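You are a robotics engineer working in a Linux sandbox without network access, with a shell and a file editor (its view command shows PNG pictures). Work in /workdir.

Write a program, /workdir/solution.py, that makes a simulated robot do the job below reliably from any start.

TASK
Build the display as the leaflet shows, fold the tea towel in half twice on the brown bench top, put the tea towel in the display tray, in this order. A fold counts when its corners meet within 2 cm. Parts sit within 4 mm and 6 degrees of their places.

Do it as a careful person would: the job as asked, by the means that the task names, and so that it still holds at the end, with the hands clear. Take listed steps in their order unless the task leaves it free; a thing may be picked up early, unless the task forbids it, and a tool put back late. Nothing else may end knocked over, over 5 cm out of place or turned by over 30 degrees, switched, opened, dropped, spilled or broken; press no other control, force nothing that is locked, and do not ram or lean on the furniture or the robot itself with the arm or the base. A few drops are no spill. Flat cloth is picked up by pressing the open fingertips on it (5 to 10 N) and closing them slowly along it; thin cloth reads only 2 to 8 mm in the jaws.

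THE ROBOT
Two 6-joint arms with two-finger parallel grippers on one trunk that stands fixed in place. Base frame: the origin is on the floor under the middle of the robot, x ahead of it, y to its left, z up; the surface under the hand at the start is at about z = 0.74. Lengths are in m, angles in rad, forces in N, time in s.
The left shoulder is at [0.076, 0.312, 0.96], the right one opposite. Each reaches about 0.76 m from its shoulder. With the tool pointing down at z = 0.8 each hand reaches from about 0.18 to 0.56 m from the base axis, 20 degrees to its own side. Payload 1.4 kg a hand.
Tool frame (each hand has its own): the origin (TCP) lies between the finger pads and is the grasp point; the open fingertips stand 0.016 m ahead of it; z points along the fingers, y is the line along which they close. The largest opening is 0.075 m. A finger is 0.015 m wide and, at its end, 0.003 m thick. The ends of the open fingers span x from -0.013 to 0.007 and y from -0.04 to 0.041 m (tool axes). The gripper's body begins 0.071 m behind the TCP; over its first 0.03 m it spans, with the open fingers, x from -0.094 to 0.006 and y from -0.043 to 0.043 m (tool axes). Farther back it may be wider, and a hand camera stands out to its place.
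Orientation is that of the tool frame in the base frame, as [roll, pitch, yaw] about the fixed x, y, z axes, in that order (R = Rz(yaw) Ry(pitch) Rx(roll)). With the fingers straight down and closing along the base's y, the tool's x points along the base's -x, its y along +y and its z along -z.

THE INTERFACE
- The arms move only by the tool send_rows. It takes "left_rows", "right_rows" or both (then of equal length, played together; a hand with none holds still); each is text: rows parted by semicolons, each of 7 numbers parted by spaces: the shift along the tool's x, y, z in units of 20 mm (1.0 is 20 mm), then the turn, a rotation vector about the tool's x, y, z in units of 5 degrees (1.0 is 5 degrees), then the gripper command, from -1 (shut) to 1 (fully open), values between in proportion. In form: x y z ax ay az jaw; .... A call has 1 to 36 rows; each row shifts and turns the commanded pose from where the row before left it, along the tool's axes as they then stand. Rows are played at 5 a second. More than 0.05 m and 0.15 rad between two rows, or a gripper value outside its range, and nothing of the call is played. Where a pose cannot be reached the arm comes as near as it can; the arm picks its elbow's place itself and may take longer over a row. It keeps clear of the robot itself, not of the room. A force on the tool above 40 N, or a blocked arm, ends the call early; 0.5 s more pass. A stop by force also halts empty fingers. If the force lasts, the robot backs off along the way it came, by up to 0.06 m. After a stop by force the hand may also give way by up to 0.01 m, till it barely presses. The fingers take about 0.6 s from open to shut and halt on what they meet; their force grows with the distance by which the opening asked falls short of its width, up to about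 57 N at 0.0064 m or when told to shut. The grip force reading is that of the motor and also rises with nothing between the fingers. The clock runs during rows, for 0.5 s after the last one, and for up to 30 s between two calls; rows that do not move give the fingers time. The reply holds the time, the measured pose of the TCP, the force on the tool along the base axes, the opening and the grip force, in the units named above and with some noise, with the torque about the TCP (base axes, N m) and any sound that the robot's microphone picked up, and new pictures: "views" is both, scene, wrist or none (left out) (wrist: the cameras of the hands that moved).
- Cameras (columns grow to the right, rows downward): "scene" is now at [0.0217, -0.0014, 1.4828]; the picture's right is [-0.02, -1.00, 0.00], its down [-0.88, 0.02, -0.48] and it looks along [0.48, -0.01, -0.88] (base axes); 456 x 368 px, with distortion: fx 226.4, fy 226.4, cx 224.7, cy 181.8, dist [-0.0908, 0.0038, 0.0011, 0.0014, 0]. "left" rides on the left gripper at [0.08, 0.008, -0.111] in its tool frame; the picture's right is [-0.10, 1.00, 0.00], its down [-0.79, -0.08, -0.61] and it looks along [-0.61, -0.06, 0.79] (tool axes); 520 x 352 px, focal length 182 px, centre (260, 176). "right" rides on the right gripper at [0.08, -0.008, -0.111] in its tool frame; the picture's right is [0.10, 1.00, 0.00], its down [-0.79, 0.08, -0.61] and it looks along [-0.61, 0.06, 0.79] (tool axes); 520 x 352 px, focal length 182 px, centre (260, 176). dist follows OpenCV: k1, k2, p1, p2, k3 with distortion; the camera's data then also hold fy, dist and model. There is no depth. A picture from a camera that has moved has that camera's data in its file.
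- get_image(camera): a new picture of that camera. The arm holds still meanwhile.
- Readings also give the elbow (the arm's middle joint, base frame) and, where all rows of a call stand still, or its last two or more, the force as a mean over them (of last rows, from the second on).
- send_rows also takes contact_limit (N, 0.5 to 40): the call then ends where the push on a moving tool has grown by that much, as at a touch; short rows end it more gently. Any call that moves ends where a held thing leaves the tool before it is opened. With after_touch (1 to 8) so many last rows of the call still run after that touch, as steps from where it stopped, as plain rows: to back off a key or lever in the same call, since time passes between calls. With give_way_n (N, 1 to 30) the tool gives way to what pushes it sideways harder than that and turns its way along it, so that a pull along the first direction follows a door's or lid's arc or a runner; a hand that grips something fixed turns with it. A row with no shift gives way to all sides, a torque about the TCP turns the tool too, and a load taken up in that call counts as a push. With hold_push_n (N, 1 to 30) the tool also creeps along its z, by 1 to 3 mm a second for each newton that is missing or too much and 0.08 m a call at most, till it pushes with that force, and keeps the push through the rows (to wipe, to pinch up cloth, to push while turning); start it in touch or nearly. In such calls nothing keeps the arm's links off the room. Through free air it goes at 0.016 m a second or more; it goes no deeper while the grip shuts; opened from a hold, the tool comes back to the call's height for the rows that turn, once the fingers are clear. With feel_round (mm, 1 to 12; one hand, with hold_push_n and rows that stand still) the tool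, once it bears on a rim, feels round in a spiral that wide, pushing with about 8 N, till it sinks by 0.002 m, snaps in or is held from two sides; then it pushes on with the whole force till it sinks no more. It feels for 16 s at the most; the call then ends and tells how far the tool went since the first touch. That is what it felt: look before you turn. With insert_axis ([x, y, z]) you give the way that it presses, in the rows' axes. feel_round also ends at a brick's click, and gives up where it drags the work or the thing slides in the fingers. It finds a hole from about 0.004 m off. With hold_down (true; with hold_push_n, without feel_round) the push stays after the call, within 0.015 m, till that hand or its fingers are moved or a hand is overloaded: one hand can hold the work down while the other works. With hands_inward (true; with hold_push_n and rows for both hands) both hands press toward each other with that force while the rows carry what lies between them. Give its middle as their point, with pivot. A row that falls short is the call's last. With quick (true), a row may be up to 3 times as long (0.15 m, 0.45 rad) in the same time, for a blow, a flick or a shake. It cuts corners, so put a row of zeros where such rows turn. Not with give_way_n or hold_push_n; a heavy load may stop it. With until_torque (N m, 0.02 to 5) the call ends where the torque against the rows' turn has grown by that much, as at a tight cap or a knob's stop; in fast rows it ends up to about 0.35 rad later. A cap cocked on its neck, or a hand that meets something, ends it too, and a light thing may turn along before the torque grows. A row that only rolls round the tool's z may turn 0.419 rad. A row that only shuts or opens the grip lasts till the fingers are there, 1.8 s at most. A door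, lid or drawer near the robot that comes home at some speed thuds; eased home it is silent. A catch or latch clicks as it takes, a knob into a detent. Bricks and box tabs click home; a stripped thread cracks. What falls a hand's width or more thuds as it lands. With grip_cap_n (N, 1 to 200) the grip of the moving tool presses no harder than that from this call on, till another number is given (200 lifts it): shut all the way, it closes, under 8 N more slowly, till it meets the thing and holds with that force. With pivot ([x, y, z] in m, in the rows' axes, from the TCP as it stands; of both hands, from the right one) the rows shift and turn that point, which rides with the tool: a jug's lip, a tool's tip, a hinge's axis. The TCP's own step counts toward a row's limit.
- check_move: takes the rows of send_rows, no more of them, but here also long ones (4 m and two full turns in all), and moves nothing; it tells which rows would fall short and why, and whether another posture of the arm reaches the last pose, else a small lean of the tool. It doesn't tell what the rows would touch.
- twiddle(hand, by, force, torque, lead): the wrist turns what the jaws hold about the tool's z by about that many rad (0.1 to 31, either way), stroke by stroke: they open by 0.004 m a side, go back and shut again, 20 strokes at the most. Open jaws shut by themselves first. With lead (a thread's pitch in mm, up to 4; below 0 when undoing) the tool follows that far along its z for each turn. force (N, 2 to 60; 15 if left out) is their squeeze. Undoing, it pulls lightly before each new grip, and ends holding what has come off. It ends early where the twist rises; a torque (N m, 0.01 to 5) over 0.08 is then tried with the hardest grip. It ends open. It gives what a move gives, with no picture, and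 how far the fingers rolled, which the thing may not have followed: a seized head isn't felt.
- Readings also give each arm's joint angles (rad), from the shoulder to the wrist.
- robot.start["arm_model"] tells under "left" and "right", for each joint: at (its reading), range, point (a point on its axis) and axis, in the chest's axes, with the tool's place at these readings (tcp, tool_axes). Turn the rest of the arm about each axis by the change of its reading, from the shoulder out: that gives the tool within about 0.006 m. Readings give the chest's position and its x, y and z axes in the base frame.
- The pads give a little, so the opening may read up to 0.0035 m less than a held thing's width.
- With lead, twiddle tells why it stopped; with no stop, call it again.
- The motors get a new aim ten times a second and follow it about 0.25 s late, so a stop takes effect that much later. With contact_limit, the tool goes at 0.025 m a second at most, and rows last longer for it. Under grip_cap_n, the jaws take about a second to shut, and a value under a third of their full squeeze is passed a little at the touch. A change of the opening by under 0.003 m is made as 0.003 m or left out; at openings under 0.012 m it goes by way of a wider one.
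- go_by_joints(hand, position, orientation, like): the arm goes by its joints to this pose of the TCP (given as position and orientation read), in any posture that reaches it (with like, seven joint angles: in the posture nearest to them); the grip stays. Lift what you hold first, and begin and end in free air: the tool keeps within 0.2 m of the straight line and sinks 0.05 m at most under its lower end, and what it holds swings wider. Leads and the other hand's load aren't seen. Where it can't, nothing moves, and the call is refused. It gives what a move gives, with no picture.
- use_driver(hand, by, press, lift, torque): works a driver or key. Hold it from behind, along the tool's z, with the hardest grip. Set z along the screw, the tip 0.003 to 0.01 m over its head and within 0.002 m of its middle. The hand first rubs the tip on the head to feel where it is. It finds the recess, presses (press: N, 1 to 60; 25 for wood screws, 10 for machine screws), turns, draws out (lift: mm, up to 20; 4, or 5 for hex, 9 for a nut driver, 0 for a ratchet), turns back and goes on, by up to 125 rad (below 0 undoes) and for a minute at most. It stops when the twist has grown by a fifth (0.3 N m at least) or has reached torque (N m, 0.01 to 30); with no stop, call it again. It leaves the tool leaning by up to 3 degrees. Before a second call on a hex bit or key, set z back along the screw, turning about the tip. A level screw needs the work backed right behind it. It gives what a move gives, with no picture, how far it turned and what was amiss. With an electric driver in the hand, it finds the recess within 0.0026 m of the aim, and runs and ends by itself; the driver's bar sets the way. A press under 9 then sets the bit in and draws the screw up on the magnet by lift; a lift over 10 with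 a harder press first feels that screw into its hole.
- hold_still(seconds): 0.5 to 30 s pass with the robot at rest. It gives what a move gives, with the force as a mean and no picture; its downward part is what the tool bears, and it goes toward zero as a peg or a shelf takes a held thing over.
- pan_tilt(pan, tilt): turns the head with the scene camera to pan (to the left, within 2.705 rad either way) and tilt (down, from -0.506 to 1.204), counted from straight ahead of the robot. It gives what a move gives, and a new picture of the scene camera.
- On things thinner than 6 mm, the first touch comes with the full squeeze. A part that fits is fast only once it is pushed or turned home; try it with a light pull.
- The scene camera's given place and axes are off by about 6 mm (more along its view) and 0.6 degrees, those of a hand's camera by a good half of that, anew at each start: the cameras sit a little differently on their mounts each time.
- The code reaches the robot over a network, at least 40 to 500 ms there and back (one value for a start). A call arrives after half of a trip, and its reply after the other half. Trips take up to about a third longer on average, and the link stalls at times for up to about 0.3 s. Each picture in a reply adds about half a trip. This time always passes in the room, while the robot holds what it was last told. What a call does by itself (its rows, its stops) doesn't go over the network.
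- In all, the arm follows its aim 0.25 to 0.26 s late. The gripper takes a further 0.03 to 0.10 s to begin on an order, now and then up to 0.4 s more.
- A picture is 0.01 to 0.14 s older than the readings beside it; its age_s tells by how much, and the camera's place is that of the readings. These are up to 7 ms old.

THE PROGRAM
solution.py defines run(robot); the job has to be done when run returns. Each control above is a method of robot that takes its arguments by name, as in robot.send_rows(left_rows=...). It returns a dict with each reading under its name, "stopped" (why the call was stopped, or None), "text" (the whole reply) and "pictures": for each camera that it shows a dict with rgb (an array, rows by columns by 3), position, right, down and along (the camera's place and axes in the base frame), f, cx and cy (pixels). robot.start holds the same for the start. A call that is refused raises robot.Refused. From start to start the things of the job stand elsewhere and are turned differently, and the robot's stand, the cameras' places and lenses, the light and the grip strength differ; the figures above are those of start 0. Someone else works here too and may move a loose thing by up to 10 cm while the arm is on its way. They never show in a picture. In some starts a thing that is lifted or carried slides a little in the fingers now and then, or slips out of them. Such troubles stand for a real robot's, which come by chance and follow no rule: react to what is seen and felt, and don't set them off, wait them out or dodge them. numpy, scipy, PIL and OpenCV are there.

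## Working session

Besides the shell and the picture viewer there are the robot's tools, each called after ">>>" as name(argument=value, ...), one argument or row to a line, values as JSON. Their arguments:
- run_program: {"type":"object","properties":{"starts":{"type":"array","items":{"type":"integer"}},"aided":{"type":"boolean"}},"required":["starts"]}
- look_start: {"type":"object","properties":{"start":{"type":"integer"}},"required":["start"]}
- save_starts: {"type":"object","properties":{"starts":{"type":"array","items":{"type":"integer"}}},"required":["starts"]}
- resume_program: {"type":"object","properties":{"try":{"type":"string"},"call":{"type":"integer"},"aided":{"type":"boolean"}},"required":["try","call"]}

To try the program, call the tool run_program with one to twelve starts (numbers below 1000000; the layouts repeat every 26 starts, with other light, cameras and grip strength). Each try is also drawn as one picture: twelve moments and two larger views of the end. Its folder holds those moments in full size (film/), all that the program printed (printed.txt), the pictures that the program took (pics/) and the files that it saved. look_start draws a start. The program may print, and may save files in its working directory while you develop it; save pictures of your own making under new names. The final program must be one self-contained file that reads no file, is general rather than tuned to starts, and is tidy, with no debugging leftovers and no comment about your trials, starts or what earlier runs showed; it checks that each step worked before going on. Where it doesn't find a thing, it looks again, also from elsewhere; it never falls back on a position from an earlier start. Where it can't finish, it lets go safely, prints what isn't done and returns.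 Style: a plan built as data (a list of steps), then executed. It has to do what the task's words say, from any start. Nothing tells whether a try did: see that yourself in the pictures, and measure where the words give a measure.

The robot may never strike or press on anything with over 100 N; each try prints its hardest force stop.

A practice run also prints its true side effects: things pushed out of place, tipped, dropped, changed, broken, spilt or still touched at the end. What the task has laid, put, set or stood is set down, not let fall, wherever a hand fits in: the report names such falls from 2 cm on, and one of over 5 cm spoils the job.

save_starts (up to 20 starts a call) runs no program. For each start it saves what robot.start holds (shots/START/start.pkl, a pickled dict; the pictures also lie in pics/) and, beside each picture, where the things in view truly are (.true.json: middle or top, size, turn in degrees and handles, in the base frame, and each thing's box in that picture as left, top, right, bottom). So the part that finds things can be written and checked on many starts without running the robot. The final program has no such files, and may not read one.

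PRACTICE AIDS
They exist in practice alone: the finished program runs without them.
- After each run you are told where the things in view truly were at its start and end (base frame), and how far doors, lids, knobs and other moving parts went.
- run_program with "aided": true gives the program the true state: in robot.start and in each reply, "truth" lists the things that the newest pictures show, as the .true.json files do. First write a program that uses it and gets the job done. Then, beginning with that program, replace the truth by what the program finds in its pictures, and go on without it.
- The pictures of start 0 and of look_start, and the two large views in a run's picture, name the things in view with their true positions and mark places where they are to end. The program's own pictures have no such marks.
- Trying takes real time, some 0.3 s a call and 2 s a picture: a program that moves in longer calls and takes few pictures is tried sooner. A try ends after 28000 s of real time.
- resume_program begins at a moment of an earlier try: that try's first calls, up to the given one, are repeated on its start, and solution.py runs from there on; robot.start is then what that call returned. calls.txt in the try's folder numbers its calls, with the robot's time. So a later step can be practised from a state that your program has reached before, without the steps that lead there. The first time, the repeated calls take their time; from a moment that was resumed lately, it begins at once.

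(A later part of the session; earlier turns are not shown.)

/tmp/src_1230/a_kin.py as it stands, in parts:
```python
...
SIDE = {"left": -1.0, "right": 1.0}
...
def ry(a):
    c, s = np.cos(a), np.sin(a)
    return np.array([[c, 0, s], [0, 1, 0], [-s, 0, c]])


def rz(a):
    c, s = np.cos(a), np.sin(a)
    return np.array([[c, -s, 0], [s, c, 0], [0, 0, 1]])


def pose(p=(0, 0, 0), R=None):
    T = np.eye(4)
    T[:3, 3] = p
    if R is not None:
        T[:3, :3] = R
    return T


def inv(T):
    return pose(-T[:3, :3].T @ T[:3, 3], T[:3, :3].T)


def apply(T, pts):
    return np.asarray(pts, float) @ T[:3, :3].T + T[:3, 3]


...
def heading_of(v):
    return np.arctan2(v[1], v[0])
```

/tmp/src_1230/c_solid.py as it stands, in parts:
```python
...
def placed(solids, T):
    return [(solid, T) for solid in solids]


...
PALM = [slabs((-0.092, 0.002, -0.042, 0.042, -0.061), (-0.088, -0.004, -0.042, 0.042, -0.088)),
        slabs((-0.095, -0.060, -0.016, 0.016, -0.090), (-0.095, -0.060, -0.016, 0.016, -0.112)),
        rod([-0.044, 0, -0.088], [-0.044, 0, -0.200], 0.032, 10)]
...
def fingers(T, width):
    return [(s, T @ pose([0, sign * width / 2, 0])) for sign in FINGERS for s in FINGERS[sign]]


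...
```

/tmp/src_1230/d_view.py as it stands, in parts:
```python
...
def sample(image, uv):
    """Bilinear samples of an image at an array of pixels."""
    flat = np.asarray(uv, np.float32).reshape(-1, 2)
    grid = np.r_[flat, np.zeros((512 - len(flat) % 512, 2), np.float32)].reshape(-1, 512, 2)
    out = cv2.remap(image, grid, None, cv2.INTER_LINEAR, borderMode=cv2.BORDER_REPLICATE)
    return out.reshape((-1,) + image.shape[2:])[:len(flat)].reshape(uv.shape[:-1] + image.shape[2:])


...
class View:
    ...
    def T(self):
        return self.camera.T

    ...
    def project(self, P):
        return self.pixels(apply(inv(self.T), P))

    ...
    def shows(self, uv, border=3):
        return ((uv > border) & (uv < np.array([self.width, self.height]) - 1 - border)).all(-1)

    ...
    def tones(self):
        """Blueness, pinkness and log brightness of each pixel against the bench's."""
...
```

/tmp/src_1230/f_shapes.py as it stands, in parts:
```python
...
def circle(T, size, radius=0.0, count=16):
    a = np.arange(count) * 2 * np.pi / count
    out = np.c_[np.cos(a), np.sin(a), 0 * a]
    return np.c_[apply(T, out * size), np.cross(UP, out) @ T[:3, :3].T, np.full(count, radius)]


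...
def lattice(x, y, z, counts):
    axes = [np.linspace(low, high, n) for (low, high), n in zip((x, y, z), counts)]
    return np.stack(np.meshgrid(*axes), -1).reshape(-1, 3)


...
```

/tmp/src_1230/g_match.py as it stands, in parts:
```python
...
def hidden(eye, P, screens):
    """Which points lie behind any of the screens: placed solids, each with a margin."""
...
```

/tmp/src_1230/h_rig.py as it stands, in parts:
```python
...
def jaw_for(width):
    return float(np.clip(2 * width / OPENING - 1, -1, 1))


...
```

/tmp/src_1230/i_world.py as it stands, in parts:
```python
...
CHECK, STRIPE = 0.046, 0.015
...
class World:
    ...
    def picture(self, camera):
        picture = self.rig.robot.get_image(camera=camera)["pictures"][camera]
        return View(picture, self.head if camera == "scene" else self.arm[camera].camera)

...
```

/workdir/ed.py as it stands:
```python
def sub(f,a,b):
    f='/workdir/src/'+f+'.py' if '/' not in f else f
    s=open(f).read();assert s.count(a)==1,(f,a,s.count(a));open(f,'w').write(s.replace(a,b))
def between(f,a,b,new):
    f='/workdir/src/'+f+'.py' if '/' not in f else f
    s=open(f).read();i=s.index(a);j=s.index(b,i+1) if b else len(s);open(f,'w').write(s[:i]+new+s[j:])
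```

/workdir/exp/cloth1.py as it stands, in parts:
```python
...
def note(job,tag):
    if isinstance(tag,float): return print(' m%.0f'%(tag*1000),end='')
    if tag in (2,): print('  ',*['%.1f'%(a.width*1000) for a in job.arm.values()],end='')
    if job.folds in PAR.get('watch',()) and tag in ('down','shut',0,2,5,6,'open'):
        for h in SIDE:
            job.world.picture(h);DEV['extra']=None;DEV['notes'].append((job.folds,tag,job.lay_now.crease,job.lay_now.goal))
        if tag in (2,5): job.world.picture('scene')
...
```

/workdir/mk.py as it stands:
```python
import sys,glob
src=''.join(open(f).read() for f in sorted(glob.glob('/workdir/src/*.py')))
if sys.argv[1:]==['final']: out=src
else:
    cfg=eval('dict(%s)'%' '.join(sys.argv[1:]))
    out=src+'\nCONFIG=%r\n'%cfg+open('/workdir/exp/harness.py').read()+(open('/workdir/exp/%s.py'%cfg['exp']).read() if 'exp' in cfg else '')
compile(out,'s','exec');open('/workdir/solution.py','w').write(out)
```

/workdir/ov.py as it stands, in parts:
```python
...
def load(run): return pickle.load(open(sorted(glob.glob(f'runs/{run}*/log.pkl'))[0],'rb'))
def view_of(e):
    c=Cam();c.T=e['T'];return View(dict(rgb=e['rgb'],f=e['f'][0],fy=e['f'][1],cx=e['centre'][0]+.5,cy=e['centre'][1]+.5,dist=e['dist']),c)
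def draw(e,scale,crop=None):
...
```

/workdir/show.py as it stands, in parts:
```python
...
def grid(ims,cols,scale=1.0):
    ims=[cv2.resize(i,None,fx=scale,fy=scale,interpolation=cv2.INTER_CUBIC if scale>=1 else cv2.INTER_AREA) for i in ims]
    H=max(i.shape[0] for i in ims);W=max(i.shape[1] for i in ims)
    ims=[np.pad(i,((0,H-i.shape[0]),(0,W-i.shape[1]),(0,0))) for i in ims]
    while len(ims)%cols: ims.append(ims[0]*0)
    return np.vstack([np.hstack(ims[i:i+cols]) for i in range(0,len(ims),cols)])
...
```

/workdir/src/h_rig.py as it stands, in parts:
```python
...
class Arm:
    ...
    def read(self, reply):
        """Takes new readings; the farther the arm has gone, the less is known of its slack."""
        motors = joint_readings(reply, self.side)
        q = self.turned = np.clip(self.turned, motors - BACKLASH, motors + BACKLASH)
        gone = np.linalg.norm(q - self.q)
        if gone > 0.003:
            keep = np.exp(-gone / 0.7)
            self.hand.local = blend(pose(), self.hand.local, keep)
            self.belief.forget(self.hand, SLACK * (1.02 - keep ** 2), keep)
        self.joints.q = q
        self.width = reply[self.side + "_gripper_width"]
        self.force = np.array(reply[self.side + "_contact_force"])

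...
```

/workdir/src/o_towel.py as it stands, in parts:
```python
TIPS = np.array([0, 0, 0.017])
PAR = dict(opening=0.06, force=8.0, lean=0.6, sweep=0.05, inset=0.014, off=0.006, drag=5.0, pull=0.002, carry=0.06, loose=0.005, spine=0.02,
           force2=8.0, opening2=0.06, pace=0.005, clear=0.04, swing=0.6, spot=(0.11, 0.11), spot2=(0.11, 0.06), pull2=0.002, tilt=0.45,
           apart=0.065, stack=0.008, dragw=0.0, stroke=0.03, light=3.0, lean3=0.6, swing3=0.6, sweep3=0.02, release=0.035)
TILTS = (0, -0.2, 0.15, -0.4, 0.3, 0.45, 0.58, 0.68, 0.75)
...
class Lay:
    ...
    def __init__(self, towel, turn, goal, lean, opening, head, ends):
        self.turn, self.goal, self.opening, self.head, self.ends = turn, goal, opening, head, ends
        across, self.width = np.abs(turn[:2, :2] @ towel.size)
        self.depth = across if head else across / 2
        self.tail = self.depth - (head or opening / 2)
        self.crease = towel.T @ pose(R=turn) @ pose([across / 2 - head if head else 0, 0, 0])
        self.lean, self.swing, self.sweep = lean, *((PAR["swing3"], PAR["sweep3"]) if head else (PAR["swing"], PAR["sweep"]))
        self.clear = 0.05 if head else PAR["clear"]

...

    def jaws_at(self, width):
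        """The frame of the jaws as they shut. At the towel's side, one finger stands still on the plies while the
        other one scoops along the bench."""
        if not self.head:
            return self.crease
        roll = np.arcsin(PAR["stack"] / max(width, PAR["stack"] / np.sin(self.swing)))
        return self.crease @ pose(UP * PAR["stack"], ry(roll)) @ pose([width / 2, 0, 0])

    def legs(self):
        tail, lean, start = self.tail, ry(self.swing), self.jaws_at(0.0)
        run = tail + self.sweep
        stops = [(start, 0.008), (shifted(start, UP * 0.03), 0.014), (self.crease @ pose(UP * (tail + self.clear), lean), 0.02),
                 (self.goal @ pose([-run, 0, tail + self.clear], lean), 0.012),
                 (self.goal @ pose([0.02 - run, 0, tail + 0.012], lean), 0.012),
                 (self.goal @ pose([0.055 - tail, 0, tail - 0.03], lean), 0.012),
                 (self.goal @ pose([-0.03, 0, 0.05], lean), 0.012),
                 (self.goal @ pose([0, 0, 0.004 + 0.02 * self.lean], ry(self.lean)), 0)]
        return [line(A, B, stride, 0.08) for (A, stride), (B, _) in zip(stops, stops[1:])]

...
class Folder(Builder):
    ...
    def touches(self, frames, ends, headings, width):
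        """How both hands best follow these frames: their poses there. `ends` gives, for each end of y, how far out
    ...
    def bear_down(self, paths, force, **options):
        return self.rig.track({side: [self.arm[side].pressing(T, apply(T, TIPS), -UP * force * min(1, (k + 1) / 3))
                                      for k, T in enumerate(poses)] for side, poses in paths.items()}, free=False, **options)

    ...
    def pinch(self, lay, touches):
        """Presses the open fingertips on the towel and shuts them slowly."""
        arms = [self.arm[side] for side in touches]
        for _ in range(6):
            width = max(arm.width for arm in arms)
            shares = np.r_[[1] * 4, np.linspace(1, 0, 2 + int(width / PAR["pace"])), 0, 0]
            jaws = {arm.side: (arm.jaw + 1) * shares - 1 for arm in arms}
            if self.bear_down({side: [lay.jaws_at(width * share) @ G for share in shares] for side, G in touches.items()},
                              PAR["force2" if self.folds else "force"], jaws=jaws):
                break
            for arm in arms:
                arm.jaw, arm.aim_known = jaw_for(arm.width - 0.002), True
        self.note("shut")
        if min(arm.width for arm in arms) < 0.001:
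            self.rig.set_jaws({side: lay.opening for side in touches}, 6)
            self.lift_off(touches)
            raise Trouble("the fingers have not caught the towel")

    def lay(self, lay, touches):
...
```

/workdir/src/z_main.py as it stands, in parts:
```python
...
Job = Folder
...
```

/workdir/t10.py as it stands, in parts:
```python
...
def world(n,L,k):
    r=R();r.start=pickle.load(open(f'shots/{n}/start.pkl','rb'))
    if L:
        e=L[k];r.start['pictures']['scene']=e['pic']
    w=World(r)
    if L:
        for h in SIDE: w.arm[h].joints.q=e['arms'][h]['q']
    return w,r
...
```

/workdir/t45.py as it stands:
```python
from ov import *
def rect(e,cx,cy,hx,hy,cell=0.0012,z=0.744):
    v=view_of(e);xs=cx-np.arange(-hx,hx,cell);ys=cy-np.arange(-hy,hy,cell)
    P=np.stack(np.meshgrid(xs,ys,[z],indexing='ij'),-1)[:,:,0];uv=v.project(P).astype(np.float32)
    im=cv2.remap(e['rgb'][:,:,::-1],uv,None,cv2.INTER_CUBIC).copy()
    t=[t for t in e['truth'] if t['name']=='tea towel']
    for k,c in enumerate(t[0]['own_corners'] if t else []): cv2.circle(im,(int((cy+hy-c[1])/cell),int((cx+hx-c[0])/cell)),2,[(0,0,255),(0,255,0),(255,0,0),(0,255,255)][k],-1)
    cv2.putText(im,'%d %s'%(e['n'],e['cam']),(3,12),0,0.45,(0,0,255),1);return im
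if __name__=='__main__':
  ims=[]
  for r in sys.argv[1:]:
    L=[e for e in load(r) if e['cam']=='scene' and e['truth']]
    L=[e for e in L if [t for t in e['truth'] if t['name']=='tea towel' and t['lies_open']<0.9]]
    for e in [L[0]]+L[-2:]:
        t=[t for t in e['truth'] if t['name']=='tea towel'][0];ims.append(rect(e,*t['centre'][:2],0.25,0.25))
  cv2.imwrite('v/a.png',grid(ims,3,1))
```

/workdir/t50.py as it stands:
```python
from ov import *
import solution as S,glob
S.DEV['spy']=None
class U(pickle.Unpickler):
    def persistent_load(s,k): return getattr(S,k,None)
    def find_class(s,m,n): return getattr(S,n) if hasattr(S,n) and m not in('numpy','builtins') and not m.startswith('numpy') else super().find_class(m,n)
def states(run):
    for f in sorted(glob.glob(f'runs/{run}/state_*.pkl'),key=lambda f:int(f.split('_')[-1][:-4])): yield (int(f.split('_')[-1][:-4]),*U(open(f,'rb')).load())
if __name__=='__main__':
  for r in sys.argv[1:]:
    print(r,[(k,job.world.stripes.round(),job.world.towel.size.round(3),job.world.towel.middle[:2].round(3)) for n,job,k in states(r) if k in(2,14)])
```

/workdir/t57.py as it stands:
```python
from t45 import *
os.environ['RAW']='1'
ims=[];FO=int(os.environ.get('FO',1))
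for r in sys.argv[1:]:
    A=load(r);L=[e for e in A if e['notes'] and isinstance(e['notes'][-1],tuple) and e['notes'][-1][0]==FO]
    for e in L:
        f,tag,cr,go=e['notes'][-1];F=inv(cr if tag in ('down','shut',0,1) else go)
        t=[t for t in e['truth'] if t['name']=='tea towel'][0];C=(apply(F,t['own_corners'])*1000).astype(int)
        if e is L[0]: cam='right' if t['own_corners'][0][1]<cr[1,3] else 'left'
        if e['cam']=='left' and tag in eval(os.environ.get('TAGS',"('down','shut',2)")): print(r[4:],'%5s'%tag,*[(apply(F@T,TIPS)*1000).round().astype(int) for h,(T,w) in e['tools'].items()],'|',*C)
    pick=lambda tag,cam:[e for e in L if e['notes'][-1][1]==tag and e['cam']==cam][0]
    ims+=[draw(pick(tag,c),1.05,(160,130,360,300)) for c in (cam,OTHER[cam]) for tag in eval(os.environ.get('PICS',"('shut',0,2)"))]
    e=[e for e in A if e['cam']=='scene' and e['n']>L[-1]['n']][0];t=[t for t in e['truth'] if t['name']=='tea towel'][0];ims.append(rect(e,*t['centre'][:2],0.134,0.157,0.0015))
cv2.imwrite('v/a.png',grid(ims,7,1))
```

```bash
cd /workdir; sed -n 8,30p runs/040_start9/texts.txt | cut -c1-420 | sed 's/_contact_force/F/g; s/_gripper_width/w/g' | grep -v get_image | cut -c1-400; FO=0 TAGS="('down','shut',2,5)" python3 t57.py 039_start71 040_start9
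```

```text
46 send_rows time_s: 114.6 | leftF: [-4.7, 1.6, 0.0] | leftw: 0.0 | rightF: [-0.6, -0.9, -1.8] | rightw: 0.0 | left joints allow a turn about the tool's z of: [0.873, -3.316] | right joints allow a turn about the tool's z of: [1.92, -1.396]
47 send_rows time_s: 115.8 | leftF: [3.6, -1.7, -1.5] | leftw: 0.0 | rightF: [0.0, 0.2, 1.2] | rightw: 0.0 | left joints allow a turn about the tool's z of: [0.873, -3.316] | right joints allow a turn about the tool's z of: [1.92, -1.396]
48 send_rows time_s: 117.0 | leftF: [-4.1, 1.3, 0.8] | leftw: 0.0 | rightF: [-2.6, -2.9, 1.2] | rightw: 0.0 | left joints allow a turn about the tool's z of: [0.873, -3.316] | right joints allow a turn about the tool's z of: [1.92, -1.396]
49 send_rows time_s: 118.5 | leftF: [0.3, 0.5, 0.7] | leftw: 0.0 | rightF: [1.0, -0.5, 1.8] | rightw: 0.0 | left joints allow a turn about the tool's z of: [0.873, -3.316] | right joints allow a turn about the tool's z of: [1.92, -1.222]
50 send_rows time_s: 125.5 | leftF: [3.0, 0.3, 6.3] | left_mean force: [3.29, 0.77, 5.52] | leftw: 0.0 | rightF: [-5.9, -3.0, 7.2] | right_mean force: [-5.34, -2.38, 7.15] | rightw: 0.0 | left joints allow a turn about the tool's z of: [2.793, -1.396] | right joints allow a turn about the tool's z of: [4.014, -0.175]
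51 send_rows time_s: 127.9 | leftF: [-0.3, 1.2, -2.5] | leftw: 0.0 | rightF: [0.0, -0.6, -2.0] | rightw: 0.0 | left joints allow a turn about the tool's z of: [2.793, -1.396] | right joints allow a turn about the tool's z of: [3.84, -0.175]
52 send_rows time_s: 133.6 | leftF: [2.5, 1.2, 1.0] | leftw: 0.0 | rightF: [-0.7, -0.7, -2.1] | rightw: 0.0 | left joints allow a turn about the tool's z of: [1.92, -2.269]
53 send_rows time_s: 141.6 | leftF: [1.2, 0.9, 1.5] | leftw: 0.0 | rightF: [1.8, -1.8, 3.0] | rightw: 0.0 | right joints allow a turn about the tool's z of: [2.094, -1.92]
54 send_rows time_s: 142.5 | leftF: [2.0, 1.8, 0.3] | left_mean force: [1.54, 0.99, 1.57] | leftw: 0.0 | rightF: [2.4, -2.5, 2.6] | right_mean force: [2.11, -1.76, 2.46] | rightw: 0.0 | right joints allow a turn about the tool's z of: [2.094, -1.92]
56 send_rows time_s: 145.6 | leftF: [2.4, 1.5, 1.3] | left_mean force: [1.7, 1.12, 1.05] | leftw: 0.0 | rightF: [2.0, -0.4, 3.0] | right_mean force: [1.98, -1.99, 2.01] | rightw: 0.0 | left joints allow a turn about the tool's z of: [1.92, -2.269] | right joints allow a turn about the tool's z of: [2.094, -1.92]
57 send_rows time_s: 151.9 | leftF: [-5.6, 2.8, -0.3] | leftw: 0.0 | rightF: [1.7, -0.5, 1.3] | rightw: 0.0 | left joints allow a turn about the tool's z of: [2.094, -1.92]
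58 send_rows time_s: 158.1 | leftF: [-5.3, 3.2, -0.5] | leftw: 0.0 | rightF: [-2.3, -2.7, 0.5] | rightw: 0.0 | right joints allow a turn about the tool's z of: [3.316, -0.698]
59 send_rows time_s: 159.9 | leftF: [0.5, 0.5, 0.9] | leftw: 0.0 | rightF: [-0.3, 0.8, 1.6] | rightw: 0.0 | left joints allow a turn about the tool's z of: [2.094, -1.92] | right joints allow a turn about the tool's z of: [3.316, -0.349]
60 send_rows time_s: 161.0 | leftF: [5.6, -2.5, -0.8] | leftw: 0.0 | rightF: [0.4, 1.3, -0.3] | rightw: 0.0 | left joints allow a turn about the tool's z of: [2.094, -1.92] | right joints allow a turn about the tool's z of: [3.142, -0.175]
61 send_rows time_s: 162.1 | leftF: [-0.7, 0.1, -2.4] | leftw: 0.0 | rightF: [-0.8, -0.8, -0.2] | rightw: 0.0 | left joints allow a turn about the tool's z of: [2.094, -1.92] | right joints allow a turn about the tool's z of: [3.142, -1.047]
62 send_rows time_s: 163.2 | leftF: [5.0, -2.7, -1.5] | leftw: 0.0 | rightF: [-1.3, -0.6, -0.5] | rightw: 0.0 | left joints allow a turn about the tool's z of: [2.094, -1.92]
63 send_rows time_s: 164.8 | leftF: [-0.9, 1.3, 1.4] | leftw: 0.0 | rightF: [0.0, 0.4, 1.5] | rightw: 0.0 | left joints allow a turn about the tool's z of: [2.094, -1.92] | right joints allow a turn about the tool's z of: [3.316, -0.349]
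64 send_rows time_s: 166.9 | leftF: [-7.6, 2.0, 5.3] | leftw: 0.0 | rightF: [2.9, 2.2, 3.6] | rightw: 0.0 | right hand out of reach, approached as far as the arm can: row 7 (row 7: the arm would meet the robot's body; short by 0.004 m and 0.0 rad) | left joints allow a turn about the tool's z of: [2.094, -1.92] | right joints allow a turn about the tool's z of: [1.2
65 send_rows time_s: 169.4 | leftF: [5.8, -1.4, -0.9] | leftw: 0.0 | rightF: [-1.0, -0.1, -1.8] | rightw: 0.0 | left joints allow a turn about the tool's z of: [2.094, -1.92] | right joints allow a turn about the tool's z of: [3.142, -1.047]
66 send_rows time_s: 175.6 | leftF: [2.6, 1.3, 2.0] | leftw: 0.0 | rightF: [-0.6, -0.7, -0.7] | rightw: 0.0 | left joints allow a turn about the tool's z of: [1.92, -2.269]
67 send_rows time_s: 182.0 | leftF: [2.3, 0.9, 1.5] | leftw: 0.0 | rightF: [2.6, -1.4, 0.9] | rightw: 0.0 | right joints allow a turn about the tool's z of: [2.094, -1.92]
start71  down [  -1 -141    5] [  2 127   2] | [-236  146    1] [-228 -169    5] [ 221 -131    1] [202 181   1]
start71  shut [   5 -141   -1] [  7 126  -1] | [-209  157    1] [-209 -159    5] [ 201 -138    1] [179 176   1]
start71     2 [-243 -142  235] [-243  131  231] | [-290  137    9] [-262 -173   41] [-258 -137   26] [-244  176   43]
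start71     5 [ -29 -142   50] [-26 130  47] | [-254  145    1] [-218 -170    3] [-226 -136    1] [-207  179    2]
start9  down [   5 -138    3] [ -9 122   4] | [-233  149    1] [-219 -167    5] [ 233 -147    1] [223 168   1]
start9  shut [   5 -138    3] [ -6 121   0] | [-190  166    1] [-196 -149    5] [ 174 -169    1] [196 146   1]
start9     2 [-245 -136  239] [-266  126  246] | [-261  187   70] [-256 -124   29] [-239 -157   45] [-249  154   42]
start9     5 [ -23 -136   45] [-39 123  51] | [-193  177    1] [-218 -137    4] [-189 -170    1] [-214  144    2]
```

View /workdir/v/a.png

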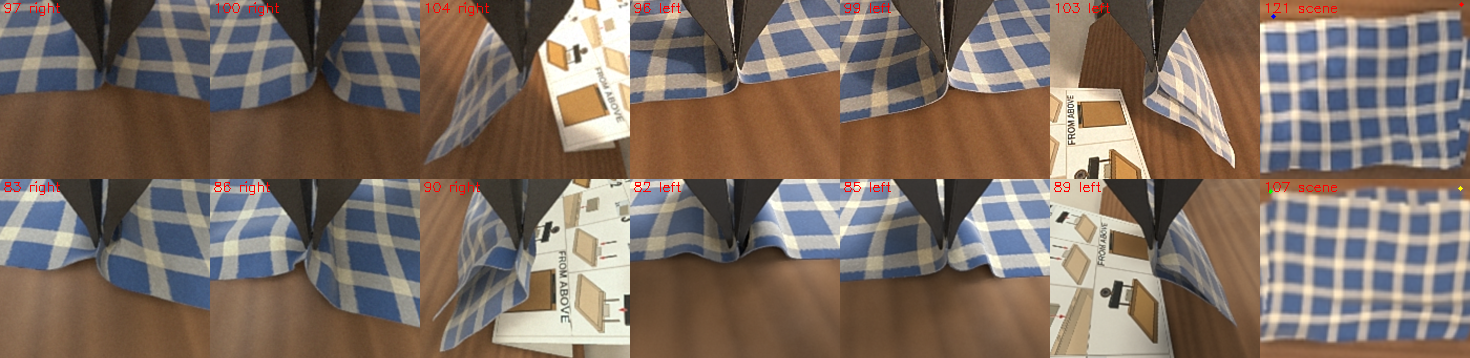

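```bash
cd /workdir && cat > t61.py <<'E'
from t50 import *
from t45 import rect
tw=lambda e:[t for t in e['truth'] if t['name']=='tea towel']
def phase(v,T,tools):
    local=lattice((-CHECK,CHECK),(-0.008,0.008),(0.003,0.003),(90,7,1));P=apply(T,local);uv=v.project(P)
    sc=[(s,Q,0.002) for Tt,w in tools.values() for s,Q in fingers(Tt,w)+placed(PALM,Tt)]
    shown=v.shows(uv)&~hidden(v.T[:3,3],P,sc);a=local[shown,:1]*2*np.pi/CHECK*(1,2,3);terms=np.c_[np.cos(a),np.sin(a),np.ones(len(a))]
    fit=np.linalg.lstsq(terms,-sample(v.tones(),uv)[shown,0],rcond=None)[0];return np.arctan2(fit[3],fit[0])*CHECK/2/np.pi*1000
for d in sorted(glob.glob('runs/03[78]_*')):
    r=d[5:];A=[e for e in load(r) if e['truth'] and tw(e)]
    k=[i for i,e in enumerate(A) if tw(e)[0]['lies_open']<0.7]
    if not k: continue
    k=k[0];H=A[k-2:k]
    if [e['cam'] for e in H]!=['left','right']: continue
    C=np.array(tw(H[0])[0]['own_corners']);F=np.array(tw(A[k])[0]['own_corners'])
    a,b=(C[1]+C[2])/2,(C[0]+C[3])/2;T=pose([*((a+b)/2)[:2],0.74],rz(heading_of(b-a)-np.pi/2))
    if T[0,0]>0: continue
    ph=[[int(round(phase(view_of(e),T@pose([0,s*y,0]),e['tools']))) for y in (0.145,0.13,0.11,0.09,0.06)] for e,s in zip(H,(-1,1))]
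    tip=[(apply(inv(T)@H[0]['tools'][h][0],TIPS)*1000).round().astype(int)[:2] for h in SIDE]
    print('%-14s'%r,ph[0],ph[1][::-1],'hover',*tip,'res L %d R %d'%((F[1]-F[2])[0]*1000,(F[0]-F[3])[0]*1000),'len',*(np.linalg.norm([C[1]-C[2],C[0]-C[3]],axis=1)*1000).astype(int))
E
python3 t61.py
```

```text
037_start0     [9, 8, 10, 13, 18] [-21, -22, -22, 19, 20] hover [   9 -152] [ 16 137] res L 0 R 0 len 458 432
037_start12    [7, 6, 7, 12, 17] [8, 5, 2, -2, -1] hover [   5 -150] [ 15 126] res L 1 R 51 len 460 436
037_start18    [13, 13, 15, 18, 22] [-18, -19, -20, 22, -23] hover [   9 -148] [ 23 137] res L 7 R 7 len 457 429
037_start27    [10, 9, 9, 11, 15] [13, 13, 10, 7, 4] hover [   5 -149] [  8 142] res L 7 R 8 len 457 455
037_start35    [5, 4, 3, 6, 8] [12, 13, 12, 10, 7] hover [   4 -142] [ 12 144] res L 24 R 2 len 453 456
037_start45    [13, 13, -22, 16, 21] [18, 17, 16, 12, 11] hover [   7 -151] [  8 135] res L 1 R 7 len 457 457
037_start55    [-12, -12, -12, -3, -8] [13, 15, 14, 13, 12] hover [  46 -147] [ 53 141] res L -9 R 7 len 411 371
037_start74    [16, 17, 21, -21, -14] [-16, -17, -20, -22, -18] hover [  12 -148] [ 43 123] res L 1 R 5 len 440 381
037_start83    [5, 4, 5, 9, 14] [12, 9, 7, 3, 0] hover [  -1 -145] [ 10 137] res L 6 R 6 len 459 442
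037_start98    [18, 17, 20, 23, -19] [-21, -21, -21, 20, 20] hover [  10 -143] [ 21 138] res L 8 R 6 len 453 424
038_start100   [-22, -22, -20, -19, -12] [-4, -2, -4, -7, -9] hover [  29 -148] [ 36 134] res L 1 R 6 len 430 393
038_start12    [5, 3, 2, 3, 9] [22, 20, 18, 13, 11] hover [  16 -149] [ 11 138] res L 4 R 5 len 454 443
038_start35    [2, 1, 0, 2, 6] [16, 14, 13, 11, 8] hover [  11 -138] [ -4 139] res L 9 R 10 len 456 458
038_start38    [5, 3, 2, 3, 7] [18, 15, 12, 6, 7] hover [  19 -149] [  9 135] res L 4 R 13 len 453 441
038_start46    [-7, -10, -10, -16, -9] [3, -6, -8, -17, 21] hover [  18 -143] [  2 144] res L 2 R -40 len 406 406
038_start5     [5, 2, 1, 2, 7] [19, 18, 14, 10, 9] hover [  10 -139] [  8 142] res L 3 R 9 len 454 439
038_start64    [3, 0, -1, 0, 5] [22, 20, 17, 13, 11] hover [   0 -145] [ -6 133] res L 4 R 2 len 453 448
038_start70    [13, 12, 11, 12, 18] [-21, -23, 20, 16, 14] hover [  14 -148] [ 16 138] res L 36 R 12 len 450 443
038_start71    [18, 15, 13, 14, 21] [-18, -20, 22, 19, 16] hover [  24 -150] [  9 137] res L 33 R 6 len 452 440
038_start79    [8, 5, 4, 4, 10] [20, 17, 14, 9, 9] hover [   9 -147] [  0 139] res L 43 R 23 len 450 440
038_start87    [5, 2, 2, 2, 6] [15, 15, 13, 10, 7] hover [   9 -145] [  4 140] res L 0 R 6 len 457 453
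038_start9     [4, 2, 1, 2, 6] [15, 14, 13, 10, 7] hover [  12 -137] [ -4 139] res L 21 R -16 len 450 460
```

```bash
cd /workdir && python3 - <<'E'
from ov import *
tw=lambda e:[t for t in e['truth'] if t['name']=='tea towel']
for r,n in (('037_start74',79),('038_start100',90),('038_start79',92)):
    e=[e for e in load(r) if e['n']<=n and tw(e)][-1];print(r,tw(e)[0]['own_corners'])
print([(e['n'],e['cam'],e['notes'][-1][1] if e['notes'] else '') for e in load('039_start71')])
E
RAW=1 python3 ov.py 039_start71 3 1 86-87 93-94 104-105
```

```text
037_start74 [[0.538, -0.216, 0.745], [0.597, 0.09, 0.745], [0.166, 0.174, 0.711], [0.17, -0.141, 0.677]]
038_start100 [[0.564, -0.18, 0.741], [0.597, 0.135, 0.745], [0.169, 0.157, 0.706], [0.176, -0.152, 0.683]]
038_start79 [[0.721, -0.179, 0.741], [0.755, 0.137, 0.745], [0.305, 0.16, 0.741], [0.281, -0.151, 0.741]]
[(82, 'scene', ''), (86, 'left', ''), (87, 'right', ''), (93, 'left', 'down'), (94, 'right', 'down'), (96, 'left', 'shut'), (97, 'right', 'shut'), (99, 'left', 0), (100, 'right', 0), (103, 'left', 2), (104, 'right', 2), (105, 'scene', ''), (109, 'left', 5), (110, 'right', 5), (111, 'scene', ''), (113, 'left', 6), (114, 'right', 6), (116, 'left', 'open'), (117, 'right', 'open'), (121, 'scene', '')]
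```

View /workdir/v/a.png

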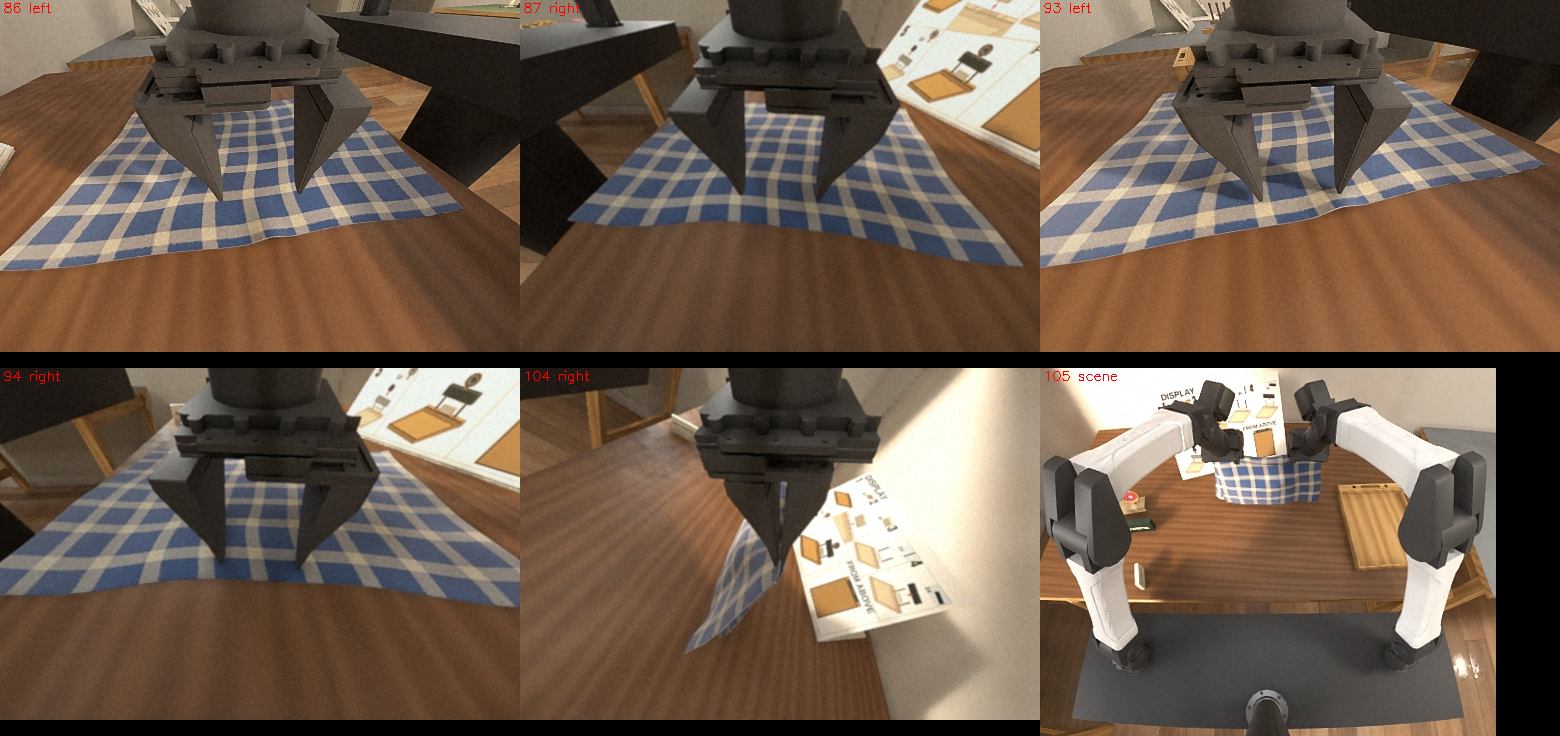

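```bash
cd /workdir && python3 - <<'E'
from t45 import *
A=load('039_start71');ims=[]
for n in (82,86,87):
    e=[e for e in A if e['n']==n][0];t=[t for t in e['truth'] if t['name']=='tea towel'][0];cx,cy=t['centre'][:2]
    im=rect(e,cx,cy,0.29,0.21,0.00085,0.742)
    for c in t['own_corners']: cv2.circle(im,(int((cy+.21-c[1])/.00085),int((cx+.29-c[0])/.00085)),5,(0,0,255),1)
    ims.append(im)
cv2.imwrite('v/a.png',grid(ims,3,1))
E
```

```text
(no output)
```

View /workdir/v/a.png

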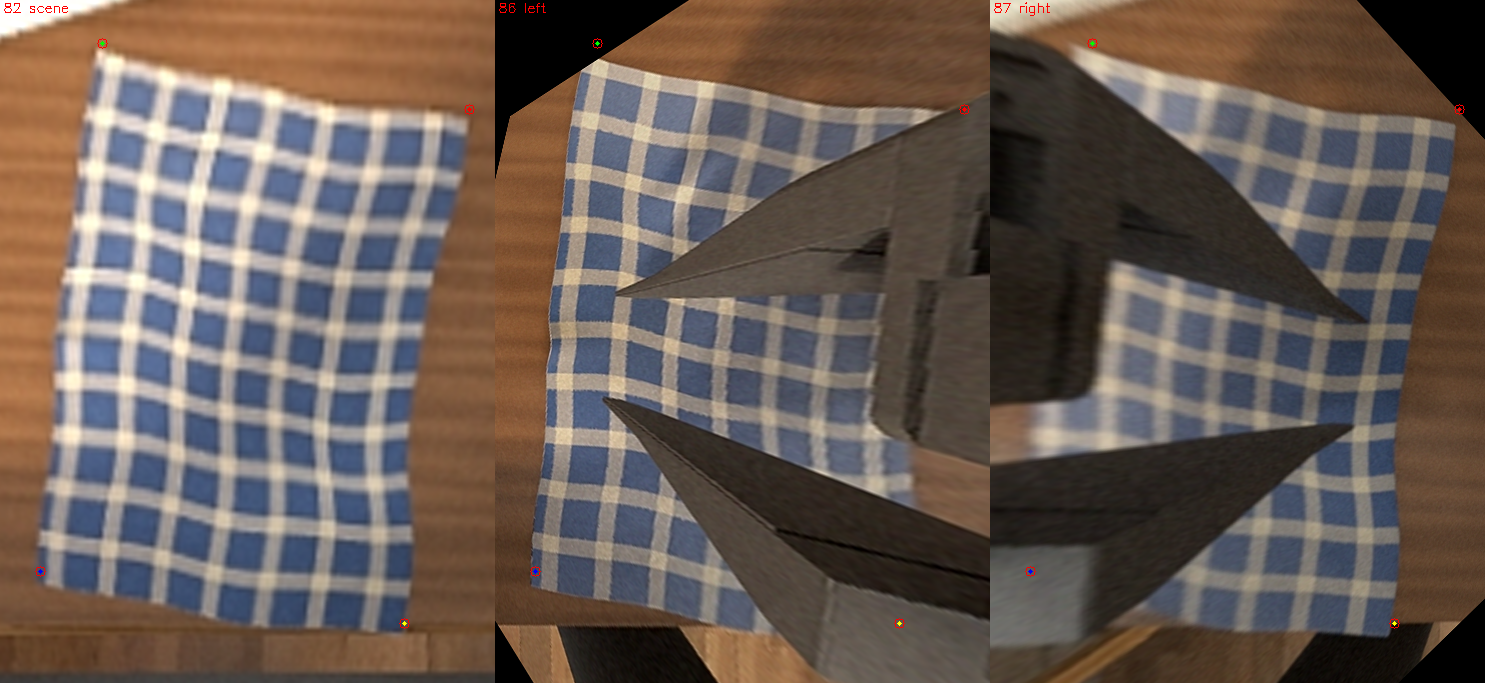

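```bash
cd /workdir && RAW=1 python3 ov.py 039_start71 3 3.2 93-94:180,150,340,260 96-97:180,150,340,260 99-100:180,150,340,260; python3 - <<'E'
import cv2
im=cv2.imread('/workdir/v/a.png');print(im.shape)
E
```

```text
(704, 1536, 3)
```

View /workdir/v/a.png

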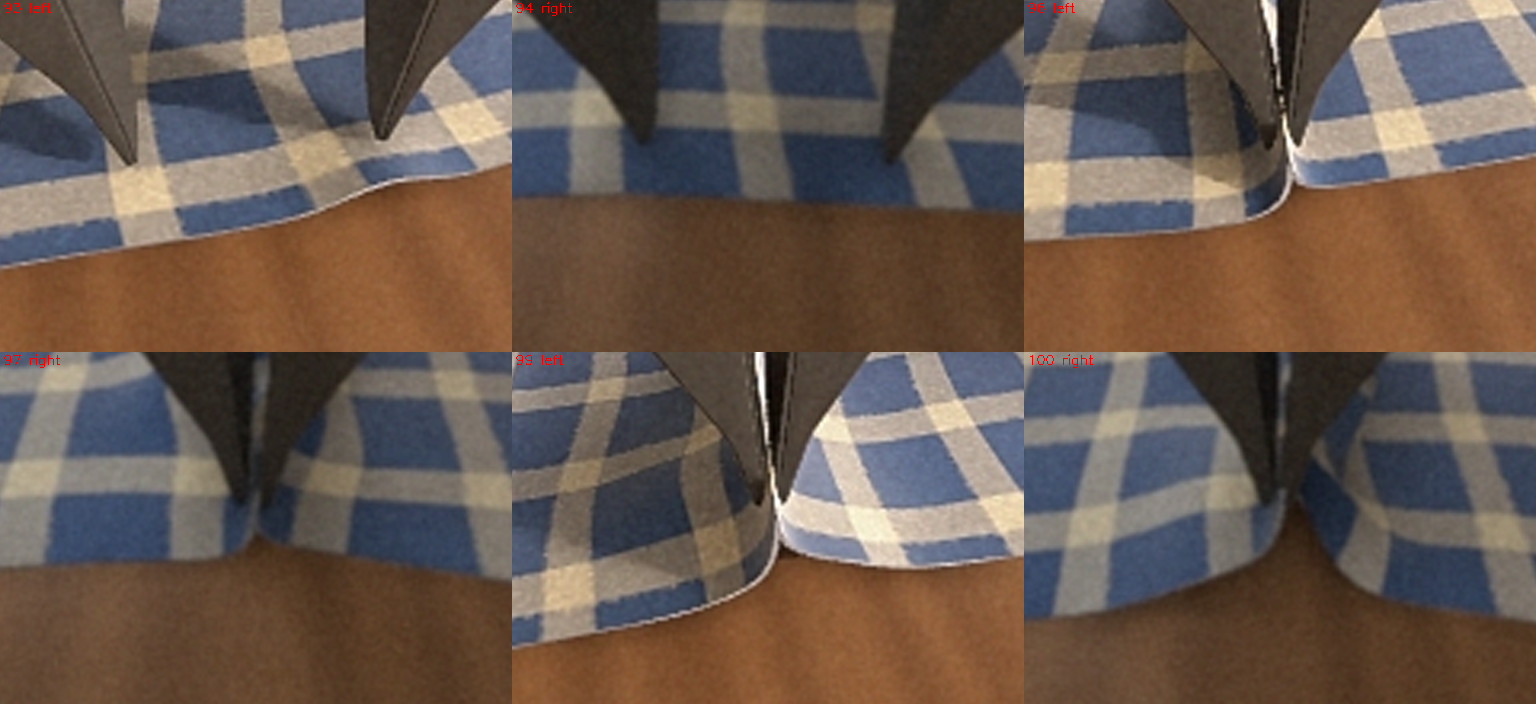

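```bash
cd /workdir && cat >> exp/cloth1.py <<'E'
def slow_pinch(job,lay,touches):
    if not lay.head or not PAR.get('slow'): return _pinch(job,lay,touches)
    W=lay.opening
    for k,w in enumerate([W,W]+list(np.arange(W-0.008,-0.007,-0.008))):
        w=max(w,0);job.bear_down({s:[lay.jaws_at(w)@G]*3 for s,G in touches.items()},PAR['force2'],jaws={s:[jaw_for(w)]*3 for s in touches})
        print('  w%.0f'%(w*1000),end='')
        for s in touches:
            a=job.arm[s];tips=sorted((apply(inv(lay.crease)@a.tool,TIPS+[0,d*a.width/2,0])*1000).round().astype(int)[[0,2]].tolist() for d in (1,-1))
            print(' | %.0f'%(a.width*1000),*tips,a.force.round().astype(int),end='')
        print()
        if k in (1,4,6):
            for h in SIDE: job.world.picture(h)
    job.note('shut')
_pinch=Job.pinch;Job.pinch=slow_pinch
E
python3 mk.py "exp='cloth1',verbose=0,acts='',resume='038',par=[dict(watch=(2,),stow='2',slow=1,force2=5.0)]"
```

```text
(no output)
```

>>> resume_program(
  try="038_start5",
  call=166,
  aided=true,
)

```text
start 5: the program ran to its end; ended at 485 s after 58 calls; force stops 0; side effects: none; picture: runs/041_start5/film.png
truly, at the start (base frame, m): display tray middle [0.487, -0.419, 0.754], turned 94.0 degrees; sign post middle [0.598, 0.338, 0.799], turned 147.0 degrees; sign post middle [0.574, 0.3, 0.799], turned 147.0 degrees; dark green sign middle [0.434, 0.357, 0.765], turned -108.0 degrees; cream label block middle [0.314, 0.221, 0.763], turned 167.0 degrees; little woven hoop middle [0.539, 0.246, 0.788], turned -123.0 degrees; tea towel middle [0.445, -0.04, 0.741], its own corners [[0.279, -0.273, 0.741], [0.596, -0.277, 0.745], [0.604, 0.185, 0.741], [0.287, 0.188, 0.741]], 100% lying open; brown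 bench top top [0.63, -0.05, 0.74], turned -90.0 degrees; display tray top [0.499, -0.418, 0.745], turned 94.0 degrees; post block middle [0.566, 0.287, 0.751], turned -123.0 degrees
truly, at the end (base frame, m): cream label block middle [0.314, 0.221, 0.763], turned 167.0 degrees; little woven hoop middle [0.539, 0.246, 0.788], turned -123.0 degrees; tea towel middle [0.414, 0.075, 0.746], its own corners [[0.491, 0.183, 0.744], [0.473, 0.176, 0.741], [0.494, 0.181, 0.741], [0.507, 0.165, 0.742]], 27% lying open; brown bench top top [0.63, -0.05, 0.74], turned -90.0 degrees
from 038_start5/state_166.pkl 0.0
{'watch': (2,), 'stow': '2', 'slow': 1, 'force2': 5.0}
  w60 | 60 [5, 9] [64, 2] [2 0 7] | 60 [1, 13] [60, 6] [0 0 9]
  w60 | 60 [5, 9] [64, 2] [1 0 6] | 60 [1, 13] [60, 6] [ 0 -3 10]
  w52 | 52 [10, 8] [62, 2] [ 2 -2 10] | 51 [8, 12] [59, 6] [-1 -2 11]
  w44 | 44 [16, 7] [60, 2] [ 1 -2 12] | 44 [15, 10] [58, 6] [-2 -4 16]
  w36 | 36 [24, 7] [59, 2] [ 0 -3 13] | 35 [23, 10] [58, 6] [-3 -6 18]
  w28 | 27 [32, 7] [59, 2] [-3 -2 18] | 27 [31, 9] [58, 6] [-4 -9 22]
 [190 left]  w20 | 18 [41, 8] [59, 3] [-3  0  6] | 19 [40, 11] [58, 7] [-2 -4  7]
 [193 left]  w12 | 11 [26, 9] [36, 3] [-4 -1  4] | 11 [36, 12] [46, 8] [-5 -3  4]
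 [194 left]  w4 | 5 [-2, 12] [3, 9] [-1  0  3] | 4 [7, 13] [11, 11] [-1  0  2]
  w0 | 5 [1, 11] [5, 8] [1 0 7] | 4 [5, 12] [8, 10] [0 1 8]
   3.4 3.4  223 S2 W35 (-16,17) (-21,-5) (18,7) (13,-15) top 34 0.27
calls 224 sim 485s real 116s
```

```bash
cd /workdir && cat > t62.py <<'E'
from t45 import *
os.environ['RAW']='1';ims=[]
for a in sys.argv[1:]:
    r,lo,hi=a.split(':');A=[e for e in load(r) if int(lo)<=e['n']<=int(hi)]
    for cam in SIDE:
        L=[draw(e,1.15,(170,140,350,280)) for e in A if e['cam']==cam][:7];ims+=L+[L[0]*0]*(7-len(L))
cv2.imwrite('v/a.png',grid(ims,7,1))
E
python3 t62.py 041:178:212
```

```text
(no output)
```

View /workdir/v/a.png

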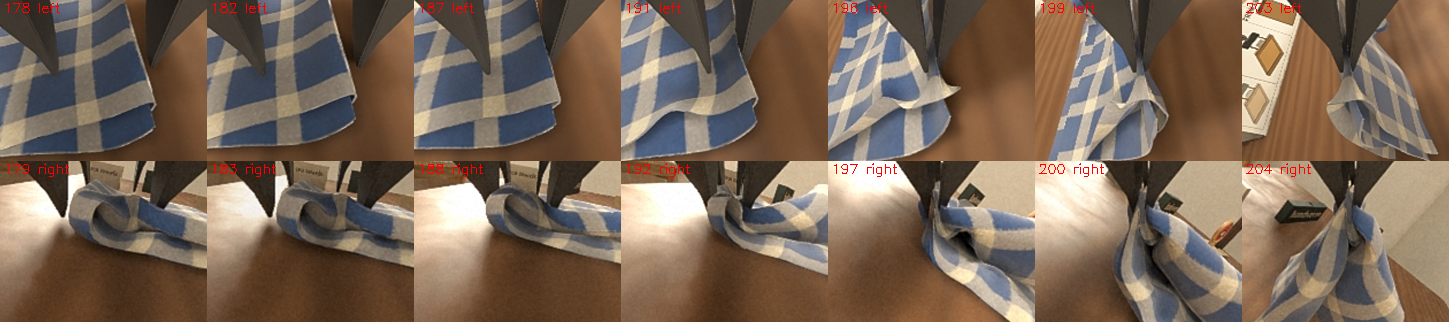

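```bash
cd /workdir && python3 - <<'E'
from ed import *
f='src/o_towel.py'
between(f,"    def jaws_at(self, width):","    def legs(self):",'''    def jaws_at(self, width):
        """The frame of the jaws as they shut. At the towel's side, one finger stands still on the bench while the
        other one draws the plies against it."""
        if not self.head:
            return self.crease
        roll = np.arcsin(PAR["stack"] / max(width, PAR["stack"] / np.sin(PAR["roll"])))
        return self.crease @ pose(R=ry(roll)) @ pose([-width / 2, 0, 0])

''')
sub(f,"pose([across / 2 - head if head else 0, 0, 0])",'pose([across / 2 + PAR["off"] if head else 0, 0, 0])')
sub(f,"stack=0.008,","stack=0.003, roll=0.2, force3=10.0,")
sub(f,"off=0.006","off=0.014")
sub(f,'''PAR["force2" if self.folds else "force"], jaws=jaws''','''PAR[("force", "force2", "force3")[min(2, self.folds)]], jaws=jaws''')
sub('exp/cloth1.py',"PAR['force2'],jaws","PAR['force3'],jaws")
E
python3 mk.py "exp='cloth1',verbose=0,acts='',resume='038',par=[dict(watch=(2,),stow='2',slow=1),dict(watch=(2,),stow='2',slow=1,stack=0.0015)]"
```

```text
(no output)
```

>>> resume_program(
  try="038_start5",
  call=166,
  aided=true,
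)

```text
start 5: the program ran to its end; ended at 493 s after 58 calls; force stops 0; side effects: none; picture: runs/042_start5/film.png
truly, at the start (base frame, m): display tray middle [0.487, -0.419, 0.754], turned 94.0 degrees; sign post middle [0.598, 0.338, 0.799], turned 147.0 degrees; sign post middle [0.574, 0.3, 0.799], turned 147.0 degrees; dark green sign middle [0.434, 0.357, 0.765], turned -108.0 degrees; cream label block middle [0.314, 0.221, 0.763], turned 167.0 degrees; little woven hoop middle [0.539, 0.246, 0.788], turned -123.0 degrees; tea towel middle [0.445, -0.04, 0.741], its own corners [[0.279, -0.273, 0.741], [0.596, -0.277, 0.745], [0.604, 0.185, 0.741], [0.287, 0.188, 0.741]], 100% lying open; brown bench top top [0.63, -0.05, 0.74], turned -90.0 degrees; display tray top [0.499, -0.418, 0.745], turned 94.0 degrees; post block middle [0.566, 0.287, 0.751], turned -123.0 degrees
truly, at the end (base frame, m): cream label block middle [0.314, 0.221, 0.763], turned 167.0 degrees; tea towel middle [0.415, 0.077, 0.746], its own corners [[0.483, 0.19, 0.747], [0.467, 0.179, 0.741], [0.483, 0.17, 0.742], [0.492, 0.173, 0.745]], 26% lying open; brown bench top top [0.63, -0.05, 0.74], turned -90.0 degrees
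from 038_start5/state_166.pkl 0.0
{'watch': (2,), 'stow': '2', 'slow': 1}
  w60 | 60 [-59, 5] [0, 2] [ 0 -2 12] | 60 [-60, 8] [-1, 5] [ 1 -1 15]
  w60 | 60 [-59, 5] [1, 2] [ 1  0 13] | 60 [-60, 8] [-1, 5] [ 1 -2 14]
  w52 | 52 [-56, 5] [-5, 2] [ 3  0 14] | 52 [-54, 8] [-2, 5] [ 1 -3 17]
  w44 | 44 [-49, 5] [-5, 2] [ 3  0 12] | 44 [-49, 8] [-5, 5] [ 2 -4 16]
  w36 | 35 [-41, 5] [-6, 2] [ 3 -2 13] | 36 [-44, 9] [-8, 5] [ 0 -4 15]
  w28 | 28 [-34, 6] [-6, 2] [ 2  1 12] | 28 [-39, 9] [-11, 5] [ 2 -4 17]
 [190 left]  w20 | 19 [-26, 6] [-7, 3] [ 0 -1  2] | 19 [-31, 11] [-13, 7] [-1 -2  3]
 [193 left]  w12 | 12 [-20, 7] [-9, 4] [-1  0  3] | 10 [-21, 11] [-11, 8] [-1  0  3]
 [194 left]  w4 | 6 [-21, 9] [-15, 7] [-1  0  4] | 5 [-18, 10] [-13, 9] [0 0 3]
  w0 | 5 [-18, 7] [-13, 6] [ 3  1 11] | 4 [-14, 7] [-11, 6] [3 1 9]
   3.7 3.1  223 S2 W26 (-9,17) (-15,8) (15,11) (9,2) top 36 0.26
calls 224 sim 492s real 138s
```

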